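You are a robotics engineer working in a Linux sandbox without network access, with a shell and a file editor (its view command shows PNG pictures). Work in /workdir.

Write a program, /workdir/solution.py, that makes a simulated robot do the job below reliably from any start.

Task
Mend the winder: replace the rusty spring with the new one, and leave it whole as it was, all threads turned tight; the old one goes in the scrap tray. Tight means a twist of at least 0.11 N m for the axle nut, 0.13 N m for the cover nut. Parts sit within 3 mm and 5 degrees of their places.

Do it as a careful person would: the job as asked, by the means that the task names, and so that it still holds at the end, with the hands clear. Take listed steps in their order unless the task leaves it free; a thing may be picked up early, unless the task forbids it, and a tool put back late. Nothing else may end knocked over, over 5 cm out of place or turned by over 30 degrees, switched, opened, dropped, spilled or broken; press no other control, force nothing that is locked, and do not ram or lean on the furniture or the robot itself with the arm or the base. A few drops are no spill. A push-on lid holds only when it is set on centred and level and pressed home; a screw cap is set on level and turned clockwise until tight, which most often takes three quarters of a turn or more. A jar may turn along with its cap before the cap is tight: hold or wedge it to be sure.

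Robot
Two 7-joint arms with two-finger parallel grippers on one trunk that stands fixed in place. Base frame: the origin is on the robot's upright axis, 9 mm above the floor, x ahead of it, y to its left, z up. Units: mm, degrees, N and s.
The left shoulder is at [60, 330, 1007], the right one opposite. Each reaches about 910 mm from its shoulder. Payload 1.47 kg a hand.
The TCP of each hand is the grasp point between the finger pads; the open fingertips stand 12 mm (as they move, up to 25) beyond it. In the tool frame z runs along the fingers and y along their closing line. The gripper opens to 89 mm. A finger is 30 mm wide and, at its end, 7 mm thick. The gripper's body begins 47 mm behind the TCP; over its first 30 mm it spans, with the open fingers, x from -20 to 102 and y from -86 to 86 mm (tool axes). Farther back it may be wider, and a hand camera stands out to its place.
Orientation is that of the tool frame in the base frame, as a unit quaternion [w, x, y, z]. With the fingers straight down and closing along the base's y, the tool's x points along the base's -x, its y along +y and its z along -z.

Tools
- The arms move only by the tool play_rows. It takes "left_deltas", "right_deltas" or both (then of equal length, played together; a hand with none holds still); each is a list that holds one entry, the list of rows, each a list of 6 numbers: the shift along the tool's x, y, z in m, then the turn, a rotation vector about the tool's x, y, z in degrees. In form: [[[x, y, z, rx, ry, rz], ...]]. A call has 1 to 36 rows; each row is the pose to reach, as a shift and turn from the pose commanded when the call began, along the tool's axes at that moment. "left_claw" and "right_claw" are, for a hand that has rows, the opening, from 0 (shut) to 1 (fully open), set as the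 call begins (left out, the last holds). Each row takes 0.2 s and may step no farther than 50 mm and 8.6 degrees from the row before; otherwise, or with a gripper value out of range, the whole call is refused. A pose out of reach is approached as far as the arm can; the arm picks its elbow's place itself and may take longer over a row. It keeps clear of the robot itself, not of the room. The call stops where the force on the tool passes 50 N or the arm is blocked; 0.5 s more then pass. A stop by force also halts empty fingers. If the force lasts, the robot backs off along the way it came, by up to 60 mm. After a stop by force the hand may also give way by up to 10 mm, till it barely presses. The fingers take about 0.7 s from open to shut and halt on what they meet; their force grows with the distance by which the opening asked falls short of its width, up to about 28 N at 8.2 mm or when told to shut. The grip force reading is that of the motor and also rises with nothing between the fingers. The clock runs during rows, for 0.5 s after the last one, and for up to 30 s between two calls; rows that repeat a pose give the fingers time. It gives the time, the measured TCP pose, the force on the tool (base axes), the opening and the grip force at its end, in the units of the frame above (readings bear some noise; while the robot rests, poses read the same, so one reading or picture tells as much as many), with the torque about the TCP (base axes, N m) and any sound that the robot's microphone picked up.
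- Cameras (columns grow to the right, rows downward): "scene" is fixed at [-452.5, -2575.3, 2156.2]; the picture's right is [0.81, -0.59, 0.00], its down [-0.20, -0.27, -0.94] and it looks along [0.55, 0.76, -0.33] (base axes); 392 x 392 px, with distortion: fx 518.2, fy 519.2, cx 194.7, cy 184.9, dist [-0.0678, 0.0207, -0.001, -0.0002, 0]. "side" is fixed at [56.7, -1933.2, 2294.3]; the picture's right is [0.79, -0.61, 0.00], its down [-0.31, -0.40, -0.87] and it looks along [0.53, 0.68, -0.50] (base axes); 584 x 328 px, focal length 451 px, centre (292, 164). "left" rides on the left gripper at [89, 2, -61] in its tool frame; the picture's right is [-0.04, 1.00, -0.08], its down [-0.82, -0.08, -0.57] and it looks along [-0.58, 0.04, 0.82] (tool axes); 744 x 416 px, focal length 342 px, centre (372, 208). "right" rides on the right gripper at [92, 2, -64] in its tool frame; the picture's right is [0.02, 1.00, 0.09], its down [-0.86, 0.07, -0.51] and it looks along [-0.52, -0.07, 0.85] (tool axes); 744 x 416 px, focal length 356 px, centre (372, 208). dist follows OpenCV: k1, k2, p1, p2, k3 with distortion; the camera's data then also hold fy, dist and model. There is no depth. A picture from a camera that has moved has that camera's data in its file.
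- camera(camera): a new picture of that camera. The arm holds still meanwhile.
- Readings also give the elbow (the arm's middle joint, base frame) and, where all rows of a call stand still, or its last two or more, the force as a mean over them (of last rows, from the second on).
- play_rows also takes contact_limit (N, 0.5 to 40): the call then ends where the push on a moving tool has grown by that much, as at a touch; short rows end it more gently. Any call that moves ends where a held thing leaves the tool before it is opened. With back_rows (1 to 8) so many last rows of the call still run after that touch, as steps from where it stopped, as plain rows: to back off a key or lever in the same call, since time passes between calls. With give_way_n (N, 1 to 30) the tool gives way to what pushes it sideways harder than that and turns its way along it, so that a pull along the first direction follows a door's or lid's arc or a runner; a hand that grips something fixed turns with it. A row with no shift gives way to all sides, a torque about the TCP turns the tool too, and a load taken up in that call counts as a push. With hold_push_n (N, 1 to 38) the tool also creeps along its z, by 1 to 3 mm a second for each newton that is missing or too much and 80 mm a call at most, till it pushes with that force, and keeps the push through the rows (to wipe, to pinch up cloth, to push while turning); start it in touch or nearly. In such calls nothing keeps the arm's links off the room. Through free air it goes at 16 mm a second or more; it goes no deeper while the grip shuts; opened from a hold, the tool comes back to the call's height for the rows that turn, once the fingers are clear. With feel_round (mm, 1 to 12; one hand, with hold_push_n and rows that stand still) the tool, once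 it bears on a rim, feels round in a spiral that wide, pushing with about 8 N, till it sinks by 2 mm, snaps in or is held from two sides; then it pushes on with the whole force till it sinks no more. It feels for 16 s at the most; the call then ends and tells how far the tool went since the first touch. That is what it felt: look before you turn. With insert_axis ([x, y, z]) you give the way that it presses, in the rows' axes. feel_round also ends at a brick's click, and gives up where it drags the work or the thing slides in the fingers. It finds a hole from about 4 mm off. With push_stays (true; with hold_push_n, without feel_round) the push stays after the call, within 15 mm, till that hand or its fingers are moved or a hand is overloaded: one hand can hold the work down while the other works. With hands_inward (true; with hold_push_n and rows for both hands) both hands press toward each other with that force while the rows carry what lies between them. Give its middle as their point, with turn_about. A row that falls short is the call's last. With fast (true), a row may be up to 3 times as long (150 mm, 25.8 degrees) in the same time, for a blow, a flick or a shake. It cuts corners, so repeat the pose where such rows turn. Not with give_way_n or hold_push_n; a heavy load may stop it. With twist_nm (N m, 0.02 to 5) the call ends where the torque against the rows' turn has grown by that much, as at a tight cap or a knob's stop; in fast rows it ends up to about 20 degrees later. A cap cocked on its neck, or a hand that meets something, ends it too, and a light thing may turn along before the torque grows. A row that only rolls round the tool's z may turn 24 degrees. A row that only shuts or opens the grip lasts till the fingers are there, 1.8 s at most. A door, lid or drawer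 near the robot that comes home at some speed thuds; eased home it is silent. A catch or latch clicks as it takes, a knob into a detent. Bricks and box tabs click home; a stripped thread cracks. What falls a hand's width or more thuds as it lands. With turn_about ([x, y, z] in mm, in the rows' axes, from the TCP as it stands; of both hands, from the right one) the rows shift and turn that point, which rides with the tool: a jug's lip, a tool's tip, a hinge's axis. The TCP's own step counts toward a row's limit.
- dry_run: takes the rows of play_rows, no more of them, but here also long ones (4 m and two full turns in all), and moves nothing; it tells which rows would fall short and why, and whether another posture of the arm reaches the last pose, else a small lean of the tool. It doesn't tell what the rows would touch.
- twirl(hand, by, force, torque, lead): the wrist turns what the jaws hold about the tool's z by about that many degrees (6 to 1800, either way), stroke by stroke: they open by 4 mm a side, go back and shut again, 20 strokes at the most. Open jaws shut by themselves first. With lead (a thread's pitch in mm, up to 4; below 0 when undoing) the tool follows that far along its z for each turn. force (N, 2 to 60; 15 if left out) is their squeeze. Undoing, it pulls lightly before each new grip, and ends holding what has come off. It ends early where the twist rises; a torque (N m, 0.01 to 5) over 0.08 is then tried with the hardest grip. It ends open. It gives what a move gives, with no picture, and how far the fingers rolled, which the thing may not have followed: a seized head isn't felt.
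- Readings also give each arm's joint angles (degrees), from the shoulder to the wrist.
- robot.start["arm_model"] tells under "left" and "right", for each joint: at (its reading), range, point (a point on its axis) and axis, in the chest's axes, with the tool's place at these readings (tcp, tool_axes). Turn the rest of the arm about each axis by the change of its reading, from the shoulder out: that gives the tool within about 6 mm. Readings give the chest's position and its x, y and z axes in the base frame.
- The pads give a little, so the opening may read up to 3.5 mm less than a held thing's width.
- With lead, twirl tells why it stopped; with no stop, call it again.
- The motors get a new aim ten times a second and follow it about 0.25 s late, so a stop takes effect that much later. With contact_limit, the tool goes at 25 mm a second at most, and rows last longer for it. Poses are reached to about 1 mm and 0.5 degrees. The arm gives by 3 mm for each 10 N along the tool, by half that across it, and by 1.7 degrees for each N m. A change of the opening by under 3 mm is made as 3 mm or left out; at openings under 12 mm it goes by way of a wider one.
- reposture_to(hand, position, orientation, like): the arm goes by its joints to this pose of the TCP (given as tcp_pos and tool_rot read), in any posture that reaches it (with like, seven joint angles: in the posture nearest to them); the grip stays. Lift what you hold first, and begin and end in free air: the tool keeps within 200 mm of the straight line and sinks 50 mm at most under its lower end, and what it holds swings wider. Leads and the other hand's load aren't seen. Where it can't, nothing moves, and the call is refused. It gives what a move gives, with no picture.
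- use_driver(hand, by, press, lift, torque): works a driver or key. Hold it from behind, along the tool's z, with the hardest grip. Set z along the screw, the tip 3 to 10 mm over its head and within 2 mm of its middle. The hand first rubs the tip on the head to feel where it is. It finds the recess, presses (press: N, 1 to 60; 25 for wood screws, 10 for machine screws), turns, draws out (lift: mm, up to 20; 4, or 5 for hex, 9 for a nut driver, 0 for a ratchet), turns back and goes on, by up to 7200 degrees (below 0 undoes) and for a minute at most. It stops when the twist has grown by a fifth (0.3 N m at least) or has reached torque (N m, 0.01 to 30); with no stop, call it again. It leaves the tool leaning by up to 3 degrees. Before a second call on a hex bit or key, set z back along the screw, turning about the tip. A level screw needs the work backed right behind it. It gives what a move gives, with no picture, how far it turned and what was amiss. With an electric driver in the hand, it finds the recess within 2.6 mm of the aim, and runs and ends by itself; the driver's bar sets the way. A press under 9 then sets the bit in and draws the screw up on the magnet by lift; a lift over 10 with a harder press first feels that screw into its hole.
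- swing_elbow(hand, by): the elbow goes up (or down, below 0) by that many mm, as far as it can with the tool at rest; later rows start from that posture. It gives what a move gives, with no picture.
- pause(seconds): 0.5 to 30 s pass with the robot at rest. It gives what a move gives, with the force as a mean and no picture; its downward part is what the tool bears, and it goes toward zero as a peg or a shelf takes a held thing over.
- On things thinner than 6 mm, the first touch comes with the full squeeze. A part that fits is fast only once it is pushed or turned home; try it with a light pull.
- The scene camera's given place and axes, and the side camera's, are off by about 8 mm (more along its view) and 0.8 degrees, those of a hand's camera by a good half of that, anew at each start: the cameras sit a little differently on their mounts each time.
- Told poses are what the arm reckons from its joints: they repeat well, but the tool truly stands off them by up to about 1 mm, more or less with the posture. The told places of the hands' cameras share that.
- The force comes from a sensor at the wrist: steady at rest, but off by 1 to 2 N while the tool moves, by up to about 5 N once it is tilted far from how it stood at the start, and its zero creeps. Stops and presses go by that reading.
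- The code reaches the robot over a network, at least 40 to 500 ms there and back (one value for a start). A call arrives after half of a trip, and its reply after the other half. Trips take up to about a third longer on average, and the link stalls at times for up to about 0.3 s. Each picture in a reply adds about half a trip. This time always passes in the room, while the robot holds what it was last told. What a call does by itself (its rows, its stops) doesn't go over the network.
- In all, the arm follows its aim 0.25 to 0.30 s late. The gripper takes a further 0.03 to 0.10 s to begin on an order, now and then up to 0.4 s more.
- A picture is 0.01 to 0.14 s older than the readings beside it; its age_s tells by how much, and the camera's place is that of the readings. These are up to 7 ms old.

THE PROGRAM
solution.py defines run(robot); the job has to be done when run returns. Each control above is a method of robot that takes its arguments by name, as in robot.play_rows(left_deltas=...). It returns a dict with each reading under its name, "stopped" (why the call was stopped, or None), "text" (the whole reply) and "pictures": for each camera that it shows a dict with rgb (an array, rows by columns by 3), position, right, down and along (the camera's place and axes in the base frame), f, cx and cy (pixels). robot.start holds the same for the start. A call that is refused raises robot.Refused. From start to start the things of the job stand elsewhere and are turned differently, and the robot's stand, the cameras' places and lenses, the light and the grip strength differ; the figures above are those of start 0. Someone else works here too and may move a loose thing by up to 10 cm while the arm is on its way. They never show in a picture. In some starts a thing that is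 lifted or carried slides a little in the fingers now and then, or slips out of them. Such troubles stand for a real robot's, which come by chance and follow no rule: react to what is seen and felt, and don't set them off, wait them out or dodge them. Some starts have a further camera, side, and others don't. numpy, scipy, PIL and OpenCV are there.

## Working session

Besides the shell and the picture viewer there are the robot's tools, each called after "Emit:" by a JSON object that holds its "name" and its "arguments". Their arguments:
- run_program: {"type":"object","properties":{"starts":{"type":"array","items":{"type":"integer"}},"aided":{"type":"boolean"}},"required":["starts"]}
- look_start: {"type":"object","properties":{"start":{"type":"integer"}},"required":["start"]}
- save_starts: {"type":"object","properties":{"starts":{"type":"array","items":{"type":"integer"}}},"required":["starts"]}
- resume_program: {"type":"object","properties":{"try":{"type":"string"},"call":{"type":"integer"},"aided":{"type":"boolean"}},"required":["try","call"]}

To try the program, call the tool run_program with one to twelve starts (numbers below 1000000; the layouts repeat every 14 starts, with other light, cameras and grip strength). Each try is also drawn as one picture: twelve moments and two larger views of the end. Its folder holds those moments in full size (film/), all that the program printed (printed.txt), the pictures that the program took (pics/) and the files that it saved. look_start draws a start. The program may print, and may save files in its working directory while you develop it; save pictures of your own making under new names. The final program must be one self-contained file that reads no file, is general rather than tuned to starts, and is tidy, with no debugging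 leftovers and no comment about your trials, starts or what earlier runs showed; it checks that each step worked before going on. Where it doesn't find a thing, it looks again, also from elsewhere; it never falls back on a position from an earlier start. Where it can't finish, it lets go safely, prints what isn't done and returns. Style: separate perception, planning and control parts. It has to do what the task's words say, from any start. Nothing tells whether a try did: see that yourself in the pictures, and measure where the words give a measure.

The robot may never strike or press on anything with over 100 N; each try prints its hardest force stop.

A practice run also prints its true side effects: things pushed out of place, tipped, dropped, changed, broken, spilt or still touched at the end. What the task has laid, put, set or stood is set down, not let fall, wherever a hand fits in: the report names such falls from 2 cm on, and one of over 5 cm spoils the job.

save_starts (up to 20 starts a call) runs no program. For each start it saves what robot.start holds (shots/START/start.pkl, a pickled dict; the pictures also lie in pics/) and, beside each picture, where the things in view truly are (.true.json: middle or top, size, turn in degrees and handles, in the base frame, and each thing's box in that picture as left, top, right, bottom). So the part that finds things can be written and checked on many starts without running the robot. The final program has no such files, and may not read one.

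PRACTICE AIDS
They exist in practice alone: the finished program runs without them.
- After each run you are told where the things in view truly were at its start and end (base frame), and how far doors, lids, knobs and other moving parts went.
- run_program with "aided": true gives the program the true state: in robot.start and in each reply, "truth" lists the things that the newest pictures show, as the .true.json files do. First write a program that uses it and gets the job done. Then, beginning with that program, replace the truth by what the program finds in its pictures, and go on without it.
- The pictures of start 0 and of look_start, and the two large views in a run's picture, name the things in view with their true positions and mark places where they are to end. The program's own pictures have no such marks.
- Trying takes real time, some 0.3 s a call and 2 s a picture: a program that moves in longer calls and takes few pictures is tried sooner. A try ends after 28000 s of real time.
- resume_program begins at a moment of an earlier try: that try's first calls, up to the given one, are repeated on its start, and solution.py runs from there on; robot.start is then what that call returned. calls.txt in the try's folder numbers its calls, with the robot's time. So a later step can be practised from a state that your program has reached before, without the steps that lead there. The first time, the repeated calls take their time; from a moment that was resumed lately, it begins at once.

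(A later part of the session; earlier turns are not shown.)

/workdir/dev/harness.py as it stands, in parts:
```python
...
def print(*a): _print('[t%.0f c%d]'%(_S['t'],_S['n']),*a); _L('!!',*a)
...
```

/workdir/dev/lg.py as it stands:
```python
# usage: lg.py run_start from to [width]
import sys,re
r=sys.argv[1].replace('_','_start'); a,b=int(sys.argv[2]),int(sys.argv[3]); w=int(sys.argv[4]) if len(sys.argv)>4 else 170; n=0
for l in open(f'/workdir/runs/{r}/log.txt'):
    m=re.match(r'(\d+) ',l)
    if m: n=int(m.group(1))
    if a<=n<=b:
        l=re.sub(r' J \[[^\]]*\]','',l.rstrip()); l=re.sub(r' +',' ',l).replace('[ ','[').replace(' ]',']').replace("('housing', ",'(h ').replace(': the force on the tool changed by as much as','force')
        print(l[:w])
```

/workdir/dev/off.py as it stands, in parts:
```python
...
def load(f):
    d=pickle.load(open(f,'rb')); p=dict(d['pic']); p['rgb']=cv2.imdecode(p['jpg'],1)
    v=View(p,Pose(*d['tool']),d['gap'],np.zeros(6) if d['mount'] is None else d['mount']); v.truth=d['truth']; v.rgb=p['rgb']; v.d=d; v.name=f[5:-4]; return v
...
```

```bash
cd /workdir && grep -n '!!\|^##' runs/014_start1/log.txt | cut -c1-150; python dev/lg.py 014_1 368 392 200
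```

```text
3:## 0 find the winder call 0 t 0 cpu 0
26:## 1 take off the cover nut call 17 t 24.4 cpu 1
73:## 2 take off the cover nut call 60 t 121.7 cpu 1
143:## 3 take off the cover call 126 t 248.3 cpu 2
160:## 4 take off the axle nut call 139 t 269.6 cpu 2
199:## 5 take off the reel call 174 t 353.7 cpu 2
216:## 6 take off the rusty spring call 187 t 374.5 cpu 2
233:## 7 lay the rusty spring in the scrap tray call 200 t 398.2 cpu 3
267:## 8 fit the new spring call 222 t 434.3 cpu 3
318:## 9 fit the reel call 256 t 492.9 cpu 4
347:## 10 fit the axle nut call 274 t 517.4 cpu 5
427:## 11 fit the cover call 343 t 667.6 cpu 6
436:!! While trying to fit the cover: the cover is no longer where it was.
466:## 12 fit the cover nut call 368 t 700.6 cpu 8
491:!! While trying to fit the cover nut: the cover nut does not go on.
655:## 13 fit the cover nut call 536 t 996.3 cpu 10
798:!! While trying to fit the cover nut: the cover nut does not come tight.
917:!! While trying to fit the cover nut: the cover nut does not come tight.
963:!! The winder is mended and the rusty spring is in the scrap tray.
368 PIC v045 view_of<check_home<install (h [730.0, 93.0, 777.0], -88.0, 0)
 = winder winder housing [730.9 114.8 751.2] y-88.1 l0.0 true [729.2 115. 752.] y-88 tilt 0 ERR [1.7 -0.2 -0.8]
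 = rise 0.0 cover [730.9 114.8 767.2] y-88.1 l0.0 true [730.2 115. 767.5] y-88 tilt 0 ERR [0.7 -0.2 -0.3]
## 12 fit the cover nut call 368 t 700.6 cpu 8
369 t703 L move<go<view_of [550. -33.4 887.6] y-37.4 l20.3 g88.7 F [-0.5 -0.4 -0.1] Tz0.05
370 PIC v046 view_of<find<install (h [730.0, 93.0, 777.0], -88.0, 0)
 = spot8 z751 cover nut [584.7 -74. 750.8] y0.0 l0.0 true [584. -74. 752.] y-72 tilt 0 ERR [0.7 -0. -1.2]
 grip L 30 y2 t30
 grip L 30 y2 t30
371 t705 L move<go<straddle [579.8 -74.2 827.4] y1.9 l30.0 g28.8 F [-0.1 -0.9 -0.8] Tz0.08
372 PIC v047 straddle<pick<pick_loose (h [730.0, 93.0, 777.0], -88.0, 0)
 = spot10 z751 cover nut [584.4 -73.9 750.8] y0.0 l0.0 true [584. -74. 752.] y-72 tilt 0 ERR [0.4 0.1 -1.2]
 = measure cover nut [584.4 -73.9 750.8] y0.0 l0.0 true [584. -74. 752.] y-72 tilt 0 ERR [0.4 0.1 -1.2]
373 t706 L move<straddle<pick [579.9 -73.8 803.] y1.9 l30.0 g28.8 F [-0.1 -0.6 -0.5] Tz0.06
374 t708 L slide<straddle<pick [579.5 -73.5 781.4] y1.9 l30.0 g28.8 F [-0.2 -1. -0.4] Tz0.10
375 t709 L grip<close_on<pick [579.5 -73.5 781.6] y1.9 l30.0 g28.8 F [-0.3 -0.8 -0.6] Tz0.07
376 t711 L grip<close_on<pick [579.5 -73.5 781.6] y1.9 l30.0 g19.2 F [-0.3 -0.8 -0.5] Tz0.08
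377 t712 L slide<pick<pick_loose [579.6 -73.3 791.2] y1.9 l30.0 g19.2 F [-0.3 -0.7 -0.9] Tz0.07
378 t715 L move<go<put_on [770.5 34.3 838.5] y-22.6 l30.0 g19.2 F [-0.5 -0.7 -0.3] Tz0.08
379 PIC v048 check_hold<put_on<install (h [730.0, 93.0, 777.0], -88.0, 0)
 = held cover nut [775.1 32. 812.5] y-24.3 l11.9 true [775. 32. 808.] y-96 tilt 0 ERR [0.1 0. 4.5]
 = expected cover nut [774.7 32.3 807.6] y-24.4 l0.2 true [775. 32. 808.] y-96 tilt 0 ERR [-0.3 0.3 -0.4]
 = winder winder housing [730.7 113.8 750.9] y-88.1 l0.0 true [729.2 115. 752.] y-88 tilt 0 ERR [1.5 -1.1 -1.1]
380 t716 L move<put_on<install [764.8 36.6 827.3] y-22.6 l41.7 g18.9 F [-0.6 -0.1 -0.5] Tz0.11
381 t717 L move<put_on<install [764.6 36.2 824.9] y-22.8 l41.7 g18.3 F [-0.1 0.1 -0.4] Tz0.07
382 t723 L press<put_on<install [764.4 36.7 823.8] y-22.7 l42.6 g18.3 F [-0.2 0.4 3.8] Tz0.08 STOP 5 : it sank and bears again, or is held from two sides; the commanded the left tool went since the fi
383 t733 L press<put_on<install [764.3 36.5 823.7] y-22.6 l42.8 g18.3 F [-0.7 -0.1 4.] Tz0.07 STOP 5 : it sank and bears again, or is held from two sides; the commanded the left tool went since the fi
384 t743 L press<put_on<install [764.2 36.4 823.6] y-22.6 l43.2 g18.3 F [-0.7 0.1 3.7] Tz0.07 STOP 5 : it sank and bears again, or is held from two sides; the commanded the left tool went since the fi
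!! While trying to fit the cover nut: the cover nut does not go on.
 spot cover nut [669.6 -14.1 750.8]
385 t745 L move<go<lay_down [660.3 -8.9 838.5] y-29.6 l41.8 g18.3 F [0. -0.7 -0.8] Tz0.08
386 t748 L slide<lay_down<park [660.8 -8.1 780.6] y-29.5 l41.8 g18.3 F [0. -0.7 -0.1] Tz0.08 STOP 14 force was asked; the comma
387 t750 L grip<release<lay_down [660.8 -8.1 780.6] y-29.5 l41.8 g28.8 F [-0.2 -0.6 -0.4] Tz0.09
388 t751 L move<release<lay_down [660. -8.1 843.3] y-29.4 l41.7 g28.8 F [-0.1 -0.5 -0.7] Tz0.07
389 t753 L move<go<view_of [628.1 20.7 888.9] y-29.4 l20.2 g88.3 F [-0.2 -0.5 -0.4] Tz0.04
390 PIC v049 view_of<find<install (h [730.0, 93.0, 777.0], -88.0, 0)
391 t755 L move<go<view_of [625.5 93.3 889.2] y-23.5 l20.1 g88.3 F [-0.4 -0.4 -0.6] Tz0.04
392 PIC v050 view_of<find<install (h [730.0, 93.0, 777.0], -88.0, 0)
 = search cover nut [668.6 -13.7 750.5] y-31.9 l0.0 true [668. -13. 752.] y-98 tilt 0 ERR [0.6 -0.7 -1.5]
 grip L 30 y2 t30
 grip L 30 y2 t30
```

```bash
cd /workdir && python dev/lg.py 014_1 545 672 130 | awk 'NR<=150'
```

```text
545 t1008 L slide<pick<pick_loose [738.3 216.8 788.2] y-58.3 l0.3 g19.5 F [-0.4 -0.2 -0.3] Tz0.02
546 t1011 L move<go<put_on [685.8 153.8 835.1] y-0.2 l0.3 g19.5 F [-0.3 -0.2 -0.2] Tz0.03
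547 PIC v056 check_hold<put_on<install (h [730.0, 92.0, 777.0], -88.0, 0)
 = held cover nut [685.9 153.7 807.1] y58.2 l2.2 true [686. 154. 808.] y32 tilt 0 ERR [-0.1 -0.3 -0.9]
 = expected cover nut [686.2 153.7 807.7] y58.1 l0.1 true [686. 154. 808.] y32 tilt 0 ERR [0.2 -0.3 -0.3]
 = winder winder housing [728.5 114.9 750.8] y-88.5 l0.0 true [729.2 114. 752.] y-88 tilt 0 ERR [-0.7 0.9 -1.2]
548 t1012 L move<put_on<install [687.1 153.7 830.9] y-0.2 l2.1 g19.5 F [-0.7 -0.2 -0.2] Tz0.02
549 t1013 L move<put_on<install [687.2 153.8 828.8] y-0.2 l2.0 g19.5 F [-0.2 -0.3 -0.1] Tz0.03
550 t1019 L press<put_on<install [686.1 153.7 822.2] y0.3 l1.3 g18.9 F [-0.7 -0.5 3.9] Tz0.02 STOP 5 : it sank and bears again, or
551 t1020 L grip<screw<put_on [686.1 153.7 822.2] y0.3 l1.3 g26.7 F [-0.4 -0.1 -0.] Tz0.03
552 t1021 L move<screw<put_on [686.9 153.6 817.5] y-0.2 l0.4 g26.7 F [-0.4 -0.1 -0.3] Tz0.03
553 t1023 L swing<screw<put_on [686.5 154.7 818.] y150.2 l0.3 g26.7 F [-0.2 -0.2 -0.2] Tz0.03
554 t1028 L swing<screw<put_on [686.5 153.4 817.6] y-150.0 l0.2 g19.5 F [-0.7 0.2 -0.4] Tz0.05
555 t1032 L swing<screw<put_on [687. 154.5 817.4] y150.2 l0.3 g27.3 F [-0.5 0.1 -0.3] Tz0.04
556 t1036 L swing<screw<put_on [686.6 153.5 817.1] y-150.1 l0.4 g18.3 F [-0.9 -1. 0.1] Tz0.02
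557 t1040 L swing<screw<put_on [686.5 153.3 818.2] y150.0 l0.4 g27.6 F [-0.8 -0.2 -0.1] Tz0.04
558 t1044 L swing<screw<put_on [686.3 153.5 817.3] y-150.1 l0.3 g19.5 F [-0.5 -0.6 -0.1] Tz0.02
559 t1048 L swing<screw<put_on [687.1 153.7 817.7] y150.3 l0.3 g26.4 F [-0.2 -0.1 -0.1] Tz0.03
560 t1052 L swing<screw<put_on [686.8 153.6 817.3] y-150.1 l0.2 g19.5 F [-0.6 -0.1 -0.3] Tz0.03
561 t1055 L swing<screw<put_on [687.2 153.9 817.7] y150.5 l0.4 g26.4 F [-0.2 -0.2 -0.2] Tz0.03
562 t1060 L swing<screw<put_on [687.1 153.9 817.5] y-149.9 l0.3 g18.3 F [0. -0.1 0.] Tz0.02
563 t1063 L swing<screw<put_on [686.8 153.8 817.9] y150.2 l0.4 g26.7 F [-0.8 -0.3 -0.2] Tz0.02
564 t1071 L swing<screw<put_on [686.5 153. 817.4] y-90.2 l0.3 g19.5 F [0.2 -0.6 -0.2] Tz0.03
565 t1074 L swing<screw<put_on [686. 153.5 817.7] y150.1 l0.4 g26.7 F [-0.6 -0.3 -0.2] Tz0.03
566 t1082 L swing<screw<put_on [686.4 153. 817.5] y-89.9 l0.5 g18.3 F [2.7 -1.8 -0.2] Tz0.05
567 t1085 L swing<screw<put_on [686.4 154.4 818.1] y150.5 l0.3 g26.7 F [-0.5 0.2 -0.2] Tz0.03
568 t1092 L swing<screw<put_on [687.3 152.7 818.] y-22.3 l0.4 g19.5 F [1.6 0. 0.3] Tz-0.06 STOP 27 : the torque grew by the amount
569 t1093 L grip<tighten<screw [687.4 152.7 818.1] y-21.7 l0.4 g26.7 F [-0.1 -0.1 -0.] Tz0.03
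570 t1094 L swing<tighten<screw [688.4 153.7 817.1] y20.5 l0.3 g26.7 F [-0.3 -0.2 -0.3] Tz0.03
571 t1095 L move<tighten<screw [686.5 154.4 817.5] y20.3 l0.4 g26.7 F [-0.2 -0.3 -0.1] Tz0.03
572 t1096 L grip<tighten<screw [686.5 154.4 817.4] y20.2 l0.4 g26.7 F [-0.2 -0.2 -0.3] Tz0.03
573 t1098 L grip<close_on<tighten [686.5 154.4 817.4] y20.2 l0.4 g26.7 F [-0.2 -0.2 -0.2] Tz0.03
574 t1099 L grip<close_on<tighten [686.6 153.5 817.7] y20.2 l0.3 g19.5 F [0.1 -0.5 -0.1] Tz-0.01
575 t1100 L tighten<screw<put_on [686.3 153.5 817.7] y17.6 l0.4 g19.5 F [1.5 -1.7 1.4] Tz0.10
576 t1101 L tighten<screw<put_on [686.3 153.4 817.6] y14.3 l0.2 g19.2 F [0.3 -1.8 1.] Tz0.08
577 t1103 L tighten<screw<put_on [686.4 153.4 817.6] y11.4 l0.2 g18.9 F [0.1 -0.8 0.2] Tz0.00
578 t1105 L swing<screw<put_on [686.6 153.6 817.4] y150.3 l0.2 g26.7 F [-0.2 0. 0.] Tz0.03
579 t1106 L swing<screw<put_on [686.1 153.6 817.5] y140.7 l0.3 g18.3 F [-1.9 -0.1 0.3] Tz-0.03 STOP 4 : the torque grew by the amo
580 t1108 L grip<tighten<screw [686.4 153.8 817.5] y140.7 l0.3 g26.7 F [-0.5 -0.4 -0.2] Tz0.03
581 t1109 L swing<tighten<screw [686.5 154.5 817.5] y19.8 l0.1 g26.7 F [-0.6 -0.6 -0.2] Tz0.03
582 t1110 L move<tighten<screw [686.6 154.6 817.6] y20.0 l0.1 g26.7 F [-0.5 -0.3 -0.3] Tz0.03
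583 t1112 L grip<tighten<screw [686.6 154.6 817.6] y20.1 l0.1 g26.7 F [-0.3 -0.3 -0.3] Tz0.03
584 t1113 L grip<close_on<tighten [686.6 154.6 817.6] y20.1 l0.1 g26.7 F [-0.3 -0.3 -0.3] Tz0.03
585 t1114 L grip<close_on<tighten [686.7 153.5 817.7] y20.0 l0.0 g19.5 F [0.5 -1.8 -0.3] Tz-0.03
586 t1115 L relieve<close_on<tighten [686.7 153.6 817.7] y20.0 l0.0 g19.5 F [0.7 -2.7 -0.3] Tz-0.02
587 t1117 L relieve<close_on<tighten [686.7 153.5 817.7] y20.0 l0.0 g19.5 F [-0.4 -1.3 -0.1] Tz0.02
588 t1118 L tighten<screw<put_on [686.8 153.6 817.7] y17.2 l0.0 g19.5 F [0.1 -0.8 -0.2] Tz0.15
589 t1119 L tighten<screw<put_on [686.7 153.5 817.7] y14.5 l0.0 g19.5 F [-0.4 -0.1 -0.] Tz0.10
590 t1120 L tighten<screw<put_on [686.7 153.6 817.7] y11.4 l0.0 g19.2 F [-0.3 -0.4 -0.1] Tz0.10
591 t1122 L tighten<screw<put_on [686.9 153.6 817.7] y8.1 l0.1 g19.2 F [0.2 -0.7 -0.3] Tz0.04
592 t1124 L swing<screw<put_on [687.3 154.4 817.8] y150.5 l0.0 g27.3 F [-0.1 -0.6 -0.6] Tz0.03
593 t1125 L swing<screw<put_on [687. 154.1 817.5] y136.9 l0.2 g18.3 F [-0.4 -1.7 -0.1] Tz-0.10 STOP 4 : the torque grew by the amo
594 t1127 L grip<tighten<screw [687. 154.1 817.5] y136.9 l0.2 g26.7 F [-0.2 -0.5 -0.2] Tz0.03
595 t1129 L swing<tighten<screw [686.4 153.5 818.] y20.0 l0.4 g26.7 F [-0.2 -0.3 -0.4] Tz0.03
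596 t1129 L move<tighten<screw [686.3 153.6 817.6] y20.3 l0.3 g26.7 F [-0.4 -0.4 -0.5] Tz0.03
597 t1131 L grip<tighten<screw [686.3 153.6 817.7] y20.3 l0.3 g26.7 F [-0.3 -0.3 -0.4] Tz0.03
598 t1132 L grip<close_on<tighten [686.3 153.6 817.7] y20.3 l0.3 g26.7 F [-0.3 -0.2 -0.4] Tz0.03
599 t1133 L grip<close_on<tighten [686.4 153.2 817.7] y20.2 l0.3 g20.1 F [-0.1 -0.9 -0.4] Tz0.01
600 t1134 L tighten<screw<put_on [686.7 153.5 817.7] y17.4 l0.3 g20.1 F [-0.2 -0.9 -0.3] Tz0.19
601 t1136 L tighten<screw<put_on [687.1 153.7 817.8] y14.4 l0.3 g19.5 F [0.6 -0.9 -0.2] Tz0.10
602 t1138 L swing<screw<put_on [687.3 154.1 817.9] y150.2 l0.3 g26.7 F [-0.4 -0.3 -0.5] Tz0.03
603 t1139 L swing<screw<put_on [686.5 153.7 818.5] y149.7 l0.4 g19.5 F [0.6 -1.2 -0.2] Tz-0.04 STOP 3 : the torque grew by the amo
604 t1141 L grip<tighten<screw [686.4 154.2 818.3] y149.9 l0.4 g26.4 F [-0.4 -0.5 -0.1] Tz0.03
605 t1143 L swing<tighten<screw [686.5 154.3 818.4] y20.0 l0.4 g26.4 F [-0.5 -0.5 -0.2] Tz0.03
606 t1144 L move<tighten<screw [686.7 154.6 817.4] y20.1 l0.4 g26.4 F [-0.3 -0.4 -0.4] Tz0.03
607 t1145 L grip<tighten<screw [686.7 154.7 817.5] y20.1 l0.4 g26.4 F [-0.2 -0.4 -0.3] Tz0.03
608 t1146 L grip<close_on<tighten [686.7 154.7 817.5] y20.1 l0.4 g26.4 F [-0.2 -0.3 -0.3] Tz0.03
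609 t1147 L grip<close_on<tighten [686.6 153.3 817.5] y20.0 l0.2 g19.5 F [0.1 -1.9 -0.2] Tz-0.02
610 t1149 L relieve<close_on<tighten [686.6 153.3 817.5] y20.0 l0.2 g19.5 F [0.1 -2.9 -0.2] Tz0.00
611 t1150 L relieve<close_on<tighten [686.6 153.3 817.5] y20.0 l0.2 g19.5 F [-0.4 -1.5 -0.] Tz0.01
612 t1151 L tighten<screw<put_on [686.8 153.4 817.5] y17.2 l0.3 g19.5 F [0.1 -1.3 -0.2] Tz0.12
613 t1152 L tighten<screw<put_on [686.9 153.4 817.5] y14.4 l0.2 g19.5 F [0.2 -0.6 -0.2] Tz0.10
614 t1154 L tighten<screw<put_on [686.7 153.4 817.4] y11.2 l0.3 g19.2 F [-0.4 -0.1 -0.2] Tz0.07
615 t1155 L tighten<screw<put_on [686.8 153.4 817.4] y8.3 l0.3 g19.2 F [-0.3 -0.4 -0.1] Tz0.03
616 t1157 L swing<screw<put_on [687.2 154.9 818.] y150.3 l0.3 g27.3 F [-0.4 -0.4 0.1] Tz0.03
617 t1159 L swing<screw<put_on [687.4 153.9 817.7] y137.2 l0.4 g18.3 F [-0.9 -1.1 -0.2] Tz-0.07 STOP 4 : the torque grew by the am
618 t1160 L grip<tighten<screw [687.4 154. 817.7] y137.7 l0.3 g26.7 F [-0.4 -0.5 -0.1] Tz0.03
619 t1162 L swing<tighten<screw [685.6 152.6 817.5] y20.0 l0.6 g26.7 F [-0.3 -0.6 -0.3] Tz0.03
620 t1163 L move<tighten<screw [686.3 153.7 816.8] y20.3 l0.0 g26.7 F [-0.3 -0.8 -0.2] Tz0.03
621 t1164 L grip<tighten<screw [686.3 153.9 816.9] y20.3 l0.1 g26.7 F [-0.3 -0.6 -0.1] Tz0.03
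622 t1165 L grip<close_on<tighten [686.3 153.9 816.9] y20.3 l0.1 g26.7 F [-0.3 -0.6 -0.1] Tz0.03
623 t1167 L grip<close_on<tighten [686.2 153.3 817.] y20.3 l0.1 g20.1 F [-0. -1.5 -0.1] Tz0.01
624 t1168 L tighten<screw<put_on [686.7 153.5 817.] y17.4 l0.1 g20.1 F [-0.2 -2.1 -0.1] Tz0.16
625 t1169 L tighten<screw<put_on [686.9 153.7 817.2] y14.6 l0.1 g19.5 F [-0. -0.8 -0.1] Tz0.14
626 t1170 L tighten<screw<put_on [686.9 153.7 817.2] y11.5 l0.2 g19.5 F [-0.1 -0.6 -0.1] Tz0.12
627 t1172 L tighten<screw<put_on [687. 153.8 817.1] y8.5 l0.2 g19.2 F [-0.2 -0.5 -0.2] Tz0.07
628 t1174 L swing<screw<put_on [686.9 153.7 817.7] y150.5 l0.2 g27.3 F [-0.3 -0.4 -0.1] Tz0.03
629 t1175 L swing<screw<put_on [686.6 153.7 817.7] y149.7 l0.1 g19.5 F [-0.9 -0.9 -0.1] Tz-0.03 STOP 3 : the torque grew by the am
630 t1177 L grip<tighten<screw [686.8 154.1 817.8] y149.7 l0.1 g26.4 F [-0.3 -0.6 -0.1] Tz0.03
631 t1179 L swing<tighten<screw [686.8 154.1 818.2] y19.8 l0.2 g26.4 F [-0.3 -0.3 -0.4] Tz0.03
632 t1179 L move<tighten<screw [686.9 154.3 816.9] y20.0 l0.2 g26.4 F [-0.3 -0.5 0.] Tz0.03
633 t1181 L grip<tighten<screw [686.9 154.3 817.] y20.0 l0.1 g26.4 F [-0.2 -0.6 -0.1] Tz0.03
634 t1182 L grip<close_on<tighten [686.9 154.3 817.] y20.0 l0.2 g26.4 F [-0.2 -0.6 -0.] Tz0.03
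635 t1183 L grip<close_on<tighten [686.8 153.6 817.3] y20.0 l0.1 g19.5 F [0.1 -1.8 -0.1] Tz0.03
636 t1184 L relieve<close_on<tighten [686.8 153.6 817.3] y20.0 l0.2 g19.5 F [0.1 -3.1 -0.] Tz0.04
637 t1186 L relieve<close_on<tighten [686.8 153.6 817.3] y20.0 l0.1 g19.5 F [-0.4 -1.8 0.1] Tz0.02
638 t1187 L relieve<close_on<tighten [686.9 153.6 817.3] y20.0 l0.1 g19.5 F [-0.4 -1.1 -0.] Tz0.02
639 t1188 L tighten<screw<put_on [686.9 153.6 817.3] y17.0 l0.1 g19.5 F [-0.3 -0.6 -0.] Tz0.12
640 t1189 L tighten<screw<put_on [686.9 153.6 817.3] y14.3 l0.1 g19.5 F [-0.2 -0.3 -0.1] Tz0.12
641 t1191 L tighten<screw<put_on [686.9 153.6 817.3] y11.3 l0.1 g19.5 F [-0.1 -0.5 -0.1] Tz0.07
642 t1192 L tighten<screw<put_on [686.9 153.6 817.3] y8.1 l0.1 g19.2 F [-0.2 -0.5 -0.1] Tz0.07
643 t1193 L tighten<screw<put_on [686.9 153.6 817.2] y5.0 l0.1 g18.9 F [-0.2 -0.3 -0.1] Tz0.02
644 t1195 L swing<screw<put_on [687.2 155.3 818.3] y150.5 l0.2 g26.7 F [-0.3 -0.3 0.1] Tz0.03
645 t1197 L swing<screw<put_on [687.3 153.9 817.9] y148.9 l0.3 g19.2 F [-0.6 -0.6 -0.1] Tz0.00 STOP 3 : the torque grew by the amo
646 t1198 L grip<tighten<screw [687.3 153.9 817.9] y148.9 l0.3 g27.3 F [-0.2 -0.5 -0.1] Tz0.03
647 t1200 L swing<tighten<screw [686.5 153.3 818.2] y19.9 l0.3 g27.3 F [-0.2 -0.4 -0.4] Tz0.03
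648 t1201 L move<tighten<screw [686.5 153.5 816.9] y20.0 l0.3 g27.3 F [-0.3 -0.2 -0.1] Tz0.03
649 t1202 L grip<tighten<screw [686.6 153.5 817.] y20.0 l0.3 g27.3 F [-0.2 -0.5 -0.1] Tz0.03
650 t1203 L grip<close_on<tighten [686.5 153.5 817.] y20.0 l0.3 g27.3 F [-0.2 -0.5 -0.2] Tz0.03
651 t1205 L grip<close_on<tighten [686.5 153.4 817.1] y20.0 l0.2 g19.5 F [-1.1 -1.3 0.1] Tz0.00
652 t1206 L relieve<close_on<tighten [686.5 153.6 817.1] y19.9 l0.2 g19.5 F [-2. -2.3 0.1] Tz-0.03
653 t1207 L relieve<close_on<tighten [686.5 153.6 817.1] y20.0 l0.2 g19.5 F [-0.6 -1.7 -0.2] Tz0.01
654 t1208 L relieve<close_on<tighten [686.5 153.6 817.1] y20.0 l0.2 g19.5 F [-0.3 -1.1 -0.2] Tz0.00
655 t1210 L tighten<screw<put_on [686.2 153.5 817.1] y17.1 l0.2 g19.5 F [0.3 0.5 -0.3] Tz0.12
656 t1211 L tighten<screw<put_on [685.8 152.7 817.2] y14.1 l0.1 g19.2 F [-0.9 0. 0.1] Tz0.07
657 t1212 L tighten<screw<put_on [685.9 152.8 817.2] y11.1 l0.1 g19.2 F [-0.3 -0.3 -0.2] Tz0.01
658 t1214 L swing<screw<put_on [687.8 154.2 818.1] y150.2 l0.2 g27.3 F [-0.5 -0.6 0.1] Tz0.03
659 t1216 L swing<screw<put_on [687.1 153.8 818.] y139.8 l0.4 g18.3 F [0. -1.3 -0.2] Tz-0.08 STOP 4 : the torque grew by the amoun
660 t1218 L grip<tighten<screw [687.1 154.1 818.] y139.8 l0.4 g26.7 F [-0.5 -0.6 -0.1] Tz0.03
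661 t1219 L swing<tighten<screw [686.3 153.4 818.3] y19.9 l0.4 g26.7 F [-0.1 -0.6 -0.1] Tz0.03
662 t1220 L move<tighten<screw [687. 154.3 816.9] y20.0 l0.4 g26.7 F [-0.2 -0.3 -0.3] Tz0.03
663 t1221 L grip<tighten<screw [687.1 154.2 817.2] y20.0 l0.4 g26.7 F [-0.3 -0.5 -0.2] Tz0.03
664 t1223 L grip<close_on<tighten [687. 154.2 817.2] y20.0 l0.4 g26.7 F [-0.3 -0.5 -0.1] Tz0.02
665 t1224 L grip<close_on<tighten [686.8 153.7 816.9] y20.0 l0.3 g20.1 F [-0.1 -1.6 -0.2] Tz-0.03
666 t1226 L tighten<screw<put_on [687. 153.8 816.9] y17.4 l0.3 g19.5 F [0.2 -1.6 -0.1] Tz0.15
667 t1227 L tighten<screw<put_on [686.6 153.7 817.] y14.4 l0.4 g19.5 F [1.3 -2.2 0.] Tz0.13
668 t1228 L tighten<screw<put_on [686.8 153.8 816.9] y11.1 l0.3 g19.2 F [0.5 -1.2 -0.1] Tz0.08
669 t1229 L grip<screw<put_on [686.8 153.8 817.] y11.1 l0.3 g27.3 F [-0.1 -0.4 -0.1] Tz0.02
670 t1230 L swing<screw<put_on [686.7 153.4 817.] y0.1 l0.5 g27.3 F [-0.4 -0.6 -0.2] Tz0.02
!! While trying to fit the cover nut: the cover nut does not come tight.
671 t1232 L grip<free_hand<_att [686.8 153.6 817.1] y0.2 l0.5 g36.3 F [-0.3 -0.4 -0.2] Tz0.03
672 t1233 L slide<free_hand<_att [686.2 154. 844.2] y0.2 l0.5 g36.3 F [-0.4 -0.6 0.] Tz0.03
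```

```bash
cd /workdir && cat > dev/tg.py <<'EOF'
# tighten sequences
import sys,re,glob
for r in sys.argv[1:]:
  for d in sorted(glob.glob('/workdir/runs/'+r.replace('_','_start'))):
    print(d[-14:]); seq=None; step=''
    def flush():
        global seq
        if seq and seq['s']: print('  ',step[:22],'c%d y%.0f l%.0f z%.2f g%.1f:'%seq['h'],' '.join(seq['s']))
        seq=None
    for l in open(d+'/log.txt'):
        if l.startswith('##'): flush(); step=l[3:].replace('fit the ','').split(' call')[0]
        m=re.match(r'(\d+) t\d+ \w (\S+) \[.*?\] y(\S+) l(\S+) g(\S+) F \[(.*?)\] Tz(\S+)',l)
        if not m: continue
        n,who,y,le,g,F,T=m.groups()
        if who.startswith('grip<close_on<tighten') and float(g)>25+(2 if 'axle' in step else 0): flush(); seq=dict(z=float(T),s=[],h=None)
        elif who.startswith('grip<close_on<tighten') and seq: seq['h']=(int(n),float(y),float(le),seq['z'],float(g))
        elif who.startswith('tighten') and seq: seq['s'].append('%d/%s'%(round(100*(float(T)-seq['z'])),g[1:]))
    flush()
EOF
python dev/tg.py '014_*' '013_*' | cut -c1-170
```

```text
uns/014_start1
   10 axle nut c300 y20 l0 z0.01 g23.2: 2/3.2 2/3.2 2/3.2 2/3.2
   10 axle nut c324 y20 l0 z0.02 g22.9: -7/2.3
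   10 axle nut c333 y20 l0 z0.01 g23.2: 1/2.9 1/2.3 14/2.3 15/2.3 17/2.3 19/2.0
   12 cover nut c452 y-3 l30 z0.08 g20.1: 12/0.1 6/9.5
   12 cover nut c462 y-3 l30 z0.07 g20.1: 7/0.1 10/9.5 12/9.5 6/9.5 5/9.2
   12 cover nut c477 y-3 l30 z0.08 g20.1: 14/0.1 14/0.1 6/9.5
   12 cover nut c488 y-2 l30 z0.08 g20.1: 14/0.1 14/0.1 12/0.1 11/9.5 1/9.5
   12 cover nut c502 y-2 l30 z0.09 g20.1: 11/0.1 9/9.5 6/9.5 3/9.2
   12 cover nut c517 y-2 l30 z0.09 g20.1: 11/0.1 11/0.1 5/9.5
   12 cover nut c531 y-2 l30 z0.08 g20.1: 16/0.1
   13 cover nut c574 y20 l0 z0.03 g19.5: 7/9.5 5/9.2 -3/8.9
   13 cover nut c585 y20 l0 z0.03 g19.5: 12/9.5 7/9.5 7/9.2 1/9.2
   13 cover nut c599 y20 l0 z0.03 g20.1: 16/0.1 7/9.5
   13 cover nut c609 y20 l0 z0.03 g19.5: 9/9.5 7/9.5 4/9.2 0/9.2
   13 cover nut c623 y20 l0 z0.03 g20.1: 13/0.1 11/9.5 9/9.5 4/9.2
   13 cover nut c635 y20 l0 z0.03 g19.5: 9/9.5 9/9.5 4/9.5 4/9.2 -1/8.9
   13 cover nut c651 y20 l0 z0.03 g19.5: 9/9.5 4/9.2 -2/9.2
   13 cover nut c665 y20 l0 z0.02 g20.1: 13/9.5 11/9.5 6/9.2
   13 cover nut c690 y20 l0 z0.02 g20.1: 14/0.1 11/9.5 10/9.5 6/9.5
   13 cover nut c704 y20 l0 z0.03 g19.5: 10/9.5 6/9.5 6/9.2 2/9.2
   13 cover nut c720 y20 l0 z0.03 g20.1: 13/0.1 10/0.1 10/9.5 6/9.5
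   13 cover nut c736 y20 l0 z0.03 g19.5: 10/9.5 5/9.5 7/9.2 1/9.2
   13 cover nut c749 y20 l0 z0.03 g20.1: 11/0.1 6/9.5 8/9.5 4/9.2
   13 cover nut c764 y20 l0 z0.03 g19.5: 12/9.5 6/9.5 4/9.2
   13 cover nut c777 y20 l0 z0.03 g20.1: 12/0.1 8/9.5 9/9.5 4/9.2
   13 cover nut c805 y20 l0 z0.03 g20.1: 9/9.5 7/9.5 5/9.2 4/9.2 4/8.9 12/8.3 12/8.3 17/8.3 16/8.3 18/8.3 21/8.3
ns/014_start10
   10 axle nut c311 y20 l0 z-0.01 g23.7: 8/3.7 12/3.7 12/3.7 17/3.7 15/3.7 20/3.7
   12 cover nut c406 y-2 l20 z0.06 g19.6: 14/9.6 17/9.6 24/9.6
   13 cover nut c452 y20 l0 z0.01 g18.9: 12/8.9 12/8.9 15/8.9 21/8.9
ns/014_start11
   10 axle nut c312 y20 l0 z-0.01 g22.1: 18/2.1 15/2.1 20/2.1
ns/014_start12
   10 axle nut c295 y20 l0 z-0.01 g23.2: 16/3.2 17/3.2 18/3.2 21/3.2
   12 cover nut c380 y-1 l25 z0.04 g19.5: 0/9.5 -1/9.5 -1/9.5 0/9.5
   12 cover nut c406 y-1 l25 z0.05 g20.0: 10/0.0 8/0.0 9/0.0 7/9.5 4/9.5 4/9.2 -2/9.2
   12 cover nut c422 y-1 l25 z0.03 g20.0: 13/0.0 14/0.0 14/0.0 0/9.5
   12 cover nut c434 y-1 l25 z0.03 g20.0: 14/0.0 11/0.0 13/0.0 11/0.0 9/0.0 12/9.5 3/9.5
   12 cover nut c449 y-1 l25 z0.04 g20.0: 19/0.0
   13 cover nut c492 y20 l0 z-0.01 g20.0: 13/0.0 12/0.0 13/0.0 17/0.0 16/0.0 16/0.0 10/9.5
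   13 cover nut c508 y20 l0 z0.00 g19.2: 26/9.2
ns/014_start14
   10 axle nut c297 y20 l0 z-0.01 g23.7: 10/3.7 11/3.7 12/3.7 12/3.7 20/3.7
   12 cover nut c386 y0 l25 z-0.01 g19.6: 3/9.2 -3/8.9 8/8.9 13/8.5 11/8.5 10/8.5 18/8.5 17/8.5 22/8.5
   13 cover nut c427 y20 l0 z-0.01 g19.6: 1/9.6 -1/9.6 2/9.6 1/9.6
   13 cover nut c453 y20 l0 z-0.01 g20.0: 6/0.0 7/0.0 15/0.0 14/0.0 20/0.0 8/0.0
   13 cover nut c467 y20 l0 z-0.01 g19.2: 21/9.2
ns/014_start17
uns/014_start2
   10 axle nut c346 y20 l0 z-0.01 g23.8: 10/3.8 14/3.8 14/3.8 16/3.8 18/3.8 19/3.8 33/3.8
   12 cover nut c433 y-1 l25 z-0.01 g20.2: 8/0.2 14/0.2 18/0.2 16/0.2 11/9.4
   12 cover nut c450 y-1 l25 z-0.02 g19.4: 12/9.4 23/9.4
   13 cover nut c498 y20 l0 z0.00 g20.2: 10/0.2 10/0.2 15/0.2 16/0.2 19/0.2 23/0.2
uns/014_start4
uns/014_start5
   10 axle nut c287 y20 l0 z0.01 g23.7: 3/3.1 -6/2.8
   10 axle nut c297 y20 l0 z0.01 g23.7: 5/3.7 3/3.1 -8/2.8
   10 axle nut c311 y20 l0 z0.00 g23.7: 10/3.7 5/3.7 3/3.1
   10 axle nut c322 y20 l0 z0.01 g24.1: 10/3.7 8/3.7 3/3.1
   10 axle nut c333 y20 l0 z0.01 g24.1: 12/4.1 9/3.7 5/3.7
   10 axle nut c344 y20 l0 z0.00 g24.1: 15/4.1 12/3.7 7/3.7
   10 axle nut c355 y21 l0 z0.02 g24.1: 14/4.1 9/3.7 8/3.7 1/3.1
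   10 axle nut c367 y21 l0 z0.02 g24.1: 7/3.7 2/3.7 3/3.1 -8/2.8
   10 axle nut c379 y20 l0 z0.01 g24.1: 13/3.7 7/3.7
   10 axle nut c389 y20 l0 z0.02 g24.1: 14/4.1
   12 cover nut c460 y-1 l25 z0.02 g18.9: 1/8.9 4/8.9 4/8.9 3/8.9
   12 cover nut c479 y-0 l25 z0.02 g18.5: 2/8.5 1/8.5 0/8.5 0/8.5
   12 cover nut c493 y-1 l25 z0.03 g19.6: -1/9.6 -2/9.6 -1/9.6 0/9.6
   12 cover nut c507 y-0 l25 z0.01 g20.0: 9/9.6 5/9.6 2/9.2
   12 cover nut c518 y-0 l25 z0.00 g20.0: 10/0.0 15/9.6 10/9.6 7/9.2
   12 cover nut c530 y-0 l25 z0.01 g20.0: 13/0.0 16/0.0 14/9.6 6/9.6
   12 cover nut c542 y0 l25 z0.03 g20.0: 16/0.0 12/0.0 11/0.0 8/9.6
   12 cover nut c554 y-0 l25 z-0.01 g20.0: 21/0.0
   13 cover nut c585 y20 l0 z0.00 g19.2: 3/9.2 0/9.2 3/9.2 1/9.2
   13 cover nut c614 y20 l0 z0.01 g20.0: 10/0.0 8/0.0 10/0.0 6/9.6 7/9.6 2/9.2
   13 cover nut c628 y20 l0 z0.01 g20.0: 11/0.0 18/0.0 17/0.0 14/0.0 11/0.0
   13 cover nut c641 y20 l0 z0.01 g19.6: 23/9.6
uns/014_start6
   10 axle nut c323 y20 l0 z-0.03 g22.3: 14/2.3 19/2.3
uns/014_start7
   10 axle nut c316 y20 l0 z-0.02 g22.8: -3/2.3 18/2.1 20/2.1
   12 cover nut c405 y-5 l25 z-0.02 g18.7: 11/8.5 8/8.5 8/8.5 12/8.7 28/8.7
   13 cover nut c454 y20 l0 z-0.01 g18.7: 8/8.7 16/8.7 11/8.7 15/8.7 18/8.7 20/8.7 26/8.7
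uns/014_start9
uns/013_start0
ns/013_start13
uns/013_start3
uns/013_start8
```

```bash
cd /workdir && ls runs/014_start5 | grep -v pkl; cat runs/014_start5/printed.txt | head -30; tail -5 runs/014_start5/calls.txt; python - <<'EOF'
import pickle,glob
f=sorted(glob.glob('/workdir/runs/014_start5/v*.pkl'))[-1]
d=pickle.load(open(f,'rb'))
for t in d['truth']: print(t)
EOF
```

```text
calls.txt
film
film.png
log.txt
pics
printed.txt
solution.py
[t1232 c649] The winder is mended and the rusty spring is in the scrap tray.
645 1225.5 s play_rows
646 1226.4 s play_rows
647 1229.1 s play_rows
648 1229.3 s camera
649 1231.9 s play_rows
{'name': 'new spring', 'centre': [727.0, 146.0, 761.0], 'size': [52.0, 49.0, 12.0], 'yaw': 118.0, 'tilt': 0, 'foot_top_z': [755.0, 767.0]}
{'name': 'guide roller', 'centre': [702.0, 73.0, 767.0], 'size': [14.0, 14.0, 24.0], 'yaw': -88.0, 'tilt': 0, 'foot_top_z': [755.0, 779.0]}
{'name': 'guide roller', 'centre': [734.0, 75.0, 767.0], 'size': [14.0, 14.0, 24.0], 'yaw': -88.0, 'tilt': 0, 'foot_top_z': [755.0, 779.0]}
{'name': 'winder cover', 'centre': [728.0, 125.0, 788.0], 'size': [150.0, 108.0, 43.0], 'yaw': -86.0, 'tilt': 0, 'foot_top_z': [767.0, 810.0]}
{'name': 'cover nut', 'centre': [684.0, 184.0, 796.0], 'size': [20.0, 20.0, 12.0], 'yaw': -38.0, 'tilt': 0, 'foot_top_z': [790.0, 802.0]}
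{'name': 'cover nut', 'centre': [774.0, 65.0, 796.0], 'size': [20.0, 20.0, 12.0], 'yaw': 131.0, 'tilt': 0, 'foot_top_z': [790.0, 802.0]}
{'name': 'rusty spring', 'centre': [748.0, -110.0, 761.0], 'size': [52.0, 49.0, 12.0], 'yaw': -48.0, 'tilt': 0, 'foot_top_z': [755.0, 767.0]}
{'name': 'winder scrap', 'top': [750.0, -109.0, 755.0], 'size': [89.0, 89.0], 'yaw': 134.0}
{'name': 'winder work board', 'centre': [689.0, 121.0, 748.0], 'size': [660.0, 320.0, 24.0], 'yaw': -86.0, 'tilt': 0, 'foot_top_z': [736.0, 760.0]}
{'name': 'winder housing', 'centre': [729.0, 124.0, 776.0], 'size': [150.0, 108.0, 50.0], 'yaw': -86.0, 'tilt': 0, 'foot_top_z': [751.0, 801.0]}
{'name': 'scrap tray', 'centre': [750.0, -109.0, 763.0], 'size': [95.0, 95.0, 24.0], 'yaw': 134.0, 'tilt': 0, 'foot_top_z': [751.0, 775.0]}
{'name': 'shutter winder leaflet', 'centre': [1037.0, 41.0, 868.0], 'size': [420.0, 193.0, 265.0], 'yaw': -90.0, 'tilt': 0, 'foot_top_z': [736.0, 1001.0]}
```

```bash
cd /workdir && grep -n 'passes\|50 N\|passed' runs/01[34]_start*/log.txt | cut -c1-330; grep -h 'STOP' runs/014_start2/log.txt | grep -v 'changed by\|torque grew\|it sank' | cut -c1-400
```

```text
runs/013_start13/log.txt:197:170 t337 L grip<close_on<pick [714.4  94.4 797.7] y-3.6 l0.3 g29.9 F [-0.5 -0.1  1.7] Tz0.01 J [19, 58, 2, 56, -1, 66, 17] STOP  2 : the force on the tool passed its limit at 50  
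runs/014_start2/log.txt:200:173 t399 L grip<close_on<pick [724.8 137.7 804.9] y0.7 l0.2 g29.9 F [-0.3  0.1  2.5] Tz-0.02 J [16, 56, 1, 58, -1, 65, 17] STOP  1 : the force on the tool passed its limit at 50 N (the readings are  
runs/014_start2/log.txt:393:304 t654 L slide<lower<put_on [723.1 137.2 805.4] y0.6 l0.2 g29.9 F [ 0.8  0.3 -0.6] Tz-0.02 J [15, 56, 3, 59, -3, 65, 18] STOP  12 : the force on the tool passed its limit at 50 N (the readings are 
173 t399 L grip<close_on<pick [724.8 137.7 804.9] y0.7 l0.2 g29.9 F [-0.3  0.1  2.5] Tz-0.02 J [16, 56, 1, 58, -1, 65, 17] STOP  1 : the force on the tool passed its limit at 50 N (the readings are  
204 t463 R move<go<scrap [ 693.8 -136.8  807.9] y6.2 l0.3 g36.0 F [-0.3  0.5 -0.5] Tz0.01 J [13, 48, 6, 72, -5, 60, 13] STOP  8 : the held thing left the tool; the commanded pose is now the measu 
304 t654 L slide<lower<put_on [723.1 137.2 805.4] y0.6 l0.2 g29.9 F [ 0.8  0.3 -0.6] Tz-0.02 J [15, 56, 3, 59, -3, 65, 18] STOP  12 : the force on the tool passed its limit at 50 N (the readings are 
```

```bash
cd /workdir && python dev/lg.py 014_2 166 178 220; python dev/lg.py 014_2 294 310 220;  python dev/lg.py 013_13 163 173 220
```

```text
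166 t390 L move<go<view_of [693.7 149. 901.7] y-16.3 l20.1 g88.6 F [0.3 -0.1 0.9] Tz-0.01
167 PIC v016 view_of<find<remove (h [726.0, 115.0, 773.0], -89.0, 0)
 = spot8 z763 reel [724.5 136.7 763.7] y0.0 l0.0 true [725. 137. 763.] y-89 tilt 0 ERR [-0.5 -0.3 0.7]
168 t392 L move<go<straddle [725. 136.8 834.4] y0.8 l0.2 g39.2 F [0.3 -0.2 0.9] Tz-0.01
169 PIC v017 straddle<pick<remove (h [726.0, 115.0, 773.0], -89.0, 0)
 = winder winder housing [724.7 137.2 747.3] y-88.8 l0.0 true [725.6 137. 748.] y-89 tilt 0 ERR [-0.9 0.2 -0.7]
170 t394 L move<straddle<pick [724.4 137.2 825.4] y0.7 l0.1 g39.2 F [0.5 -0.1 0.6] Tz-0.02
171 t396 L slide<straddle<pick [724.5 137.2 805.3] y0.7 l0.1 g39.2 F [0.2 -0.4 0.9] Tz-0.02
172 t398 L grip<close_on<pick [724.6 137.1 805.5] y0.7 l0.2 g39.2 F [0.2 -0.4 0.9] Tz-0.01
173 t399 L grip<close_on<pick [724.8 137.7 804.9] y0.7 l0.2 g29.9 F [-0.3 0.1 2.5] Tz-0.02 STOP 1 : the force on the tool passed its limit at 50 N (the readings are
174 t402 L slide<pick<remove [724.8 137.9 842.9] y0.7 l0.2 g29.9 F [0.6 -0.3 -0.4] Tz-0.01
 spot reel [607.6 128.4 746.9]
175 t404 L move<go<lay_down [606.9 128. 845.5] y0.7 l0.1 g29.9 F [0.4 -0.2 -0.6] Tz-0.01
176 t408 L slide<lay_down<park [607.7 128.5 788.6] y0.7 l0.1 g29.9 F [0.7 -0.4 0.7] Tz-0.03 STOP 16 force was asked; the comma
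177 t410 L grip<release<lay_down [607.6 128.6 788.6] y0.7 l0.1 g39.2 F [0.5 -0.1 0.6] Tz-0.02
178 t412 L move<release<lay_down [607.6 128.7 833.9] y0.7 l0.0 g39.2 F [0.1 -0.1 0.3] Tz-0.02
## 6 take off the rusty spring call 178 t 411.9 cpu 2
294 PIC v042 straddle<pick<pick_loose (h [726.0, 115.0, 773.0], -89.0, 0)
 = spot10 z747 reel [607.6 128.3 747.7] y0.0 l0.0 true [608. 129. 747.] y-89 tilt 0 ERR [-0.4 -0.7 0.7]
 = measure reel [607.4 128.4 746.9] y0.0 l0.0 true [608. 129. 747.] y-89 tilt 0 ERR [-0.6 -0.6 -0.1]
295 t638 L move<straddle<pick [607.8 128.5 810.1] y1.1 l0.2 g38.5 F [0.3 0. 0.2] Tz-0.01
296 t640 L slide<straddle<pick [607.1 128.3 789.8] y1.1 l0.2 g38.5 F [0.4 0.1 0.6] Tz-0.01
297 t641 L grip<close_on<pick [606.9 128.4 789.6] y1.1 l0.2 g38.5 F [0.3 0.1 0.5] Tz-0.01
298 t643 L grip<close_on<pick [606.9 128.4 789.6] y1.1 l0.2 g29.9 F [0.3 0.2 0.6] Tz-0.01
299 t644 L slide<pick<pick_loose [607.3 128. 800.] y1.1 l0.2 g29.9 F [0.1 0. -0.7] Tz-0.02
300 t647 L move<go<put_on [724.4 136.6 848.9] y1.1 l0.3 g29.9 F [0.1 -0.1 -0.7] Tz-0.02
301 PIC v043 check_hold<put_on<install (h [726.0, 115.0, 773.0], -89.0, 0)
 = held reel [724.7 136.2 807.1] y-0.1 l0.3 true [726. 137. 807.] y-89 tilt 0 ERR [-1.3 -0.8 0.1]
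 = expected reel [724.4 136.2 806.6] y-0.1 l0.3 true [726. 137. 807.] y-89 tilt 0 ERR [-1.6 -0.8 -0.4]
 = winder winder housing [724.6 136.9 747.3] y-89.0 l0.0 true [725.6 137. 748.] y-89 tilt 0 ERR [-1. -0. -0.7]
302 t649 L move<put_on<install [723.5 136.3 844.9] y1.1 l0.2 g29.9 F [0.1 -0.5 -0.6] Tz-0.02
303 t650 L move<put_on<install [723.5 136.3 841.8] y0.6 l0.2 g29.9 F [0.1 0. -0.8] Tz-0.01
304 t654 L slide<lower<put_on [723.1 137.2 805.4] y0.6 l0.2 g29.9 F [0.8 0.3 -0.6] Tz-0.02 STOP 12 : the force on the tool passed its limit at 50 N (the readings are
305 t656 L grip<release<put_on [723. 137.2 805.6] y0.6 l0.2 g39.2 F [0.3 0.2 0.2] Tz-0.02
306 t657 L move<release<put_on [723.9 137.2 834.4] y0.6 l0.2 g39.2 F [0. 0.1 -0.2] Tz-0.02
307 t659 L move<go<view_of [674.3 44.7 892.4] y-25.3 l20.0 g88.9 F [0.1 0. -0.4] Tz-0.02
308 PIC v044 view_of<check_home<install (h [725.0, 115.0, 773.0], -89.0, 0)
 = winder winder housing [724.8 136.6 746.8] y-89.2 l0.0 true [724.6 137. 748.] y-89 tilt 0 ERR [0.1 -0.4 -1.2]
 = rise -0.5 reel [724.8 136.6 762.3] y-89.2 l0.0 true [725. 137. 763.] y-90 tilt 0 ERR [-0.2 -0.4 -0.7]
## 10 fit the axle nut call 308 t 659.2 cpu 8
309 t663 L move<go<view_of [598.4 282.1 885.5] y-5.5 l20.1 g88.9 F [-0.1 -0.1 0.4] Tz-0.02
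310 PIC v045 view_of<find<install (h [725.0, 115.0, 773.0], -89.0, 0)
 = spot8 z747 axle nut [631.6 274.8 746.9] y0.0 l0.0 true [632. 275. 747.5] y38 tilt 0 ERR [-0.4 -0.2 -0.6]
 grip L 0 y1 t0
 grip L 0 y1 t0
163 t330 L move<go<straddle [714.5 93.4 827.6] y-3.6 l0.2 g38.8 F [0. -0.3 0.6] Tz0.00
164 PIC v017 straddle<pick<remove (h [714.0, 73.0, 765.0], -93.0, 0)
 = winder winder housing [714.7 93.9 740.1] y-92.9 l0.0 true [715.2 95. 740.] y-93 tilt 0 ERR [-0.4 -1.1 0.1]
165 t331 L move<trim<straddle [714.8 93.6 815.1] y-3.1 l0.3 g38.8 F [0.1 -0.4 0.3] Tz0.01
166 t332 L move<trim<straddle [714.7 93.7 815.1] y-3.1 l0.5 g38.8 F [0.3 -0.3 0.2] Tz0.01
167 t333 L move<trim<straddle [714.8 93.6 815.1] y-3.6 l0.3 g38.8 F [0.2 -0.2 0.5] Tz0.00
168 t334 L slide<straddle<pick [714.8 94.2 798.6] y-3.6 l0.3 g38.8 F [0.1 -0.5 0.3] Tz0.01
169 t336 L grip<close_on<pick [714.8 94.2 798.5] y-3.6 l0.3 g38.8 F [0.1 -0.5 0.3] Tz0.01
170 t337 L grip<close_on<pick [714.4 94.4 797.7] y-3.6 l0.3 g29.9 F [-0.5 -0.1 1.7] Tz0.01 STOP 2 : the force on the tool passed its limit at 50
171 t339 L slide<pick<remove [714.1 94.4 834.9] y-3.6 l0.3 g29.9 F [0.1 -0.4 -0.7] Tz0.00
 spot reel [682.5 246.7 739.6]
172 t341 L move<go<lay_down [682.4 247.6 839.4] y-3.6 l0.3 g29.9 F [0.2 -0.4 -0.6] Tz0.00
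173 t346 L slide<lay_down<park [682.7 246.9 781.6] y-3.6 l0.3 g29.9 F [0.2 -0.5 0.5] Tz0.01 STOP 18 force
```

```bash
cd /workdir && cat > solution.py <<'EOF'
def run(robot):
    z=[[[0,0,0,0,0,0]]*3]
    for k in range(8):
        r=robot.play_rows(left_deltas=z,left_claw=15/89)
        print(k,r['stopped'],r['left_tcp_pos'],r['left_wrist_force'],r['left_finger_gap'],r['left_grip_force'])
        if r['stopped']: print(r['text'][:900])
        r=robot.play_rows(left_deltas=z,left_claw=39/89)
EOF
```

```text
(no output)
```

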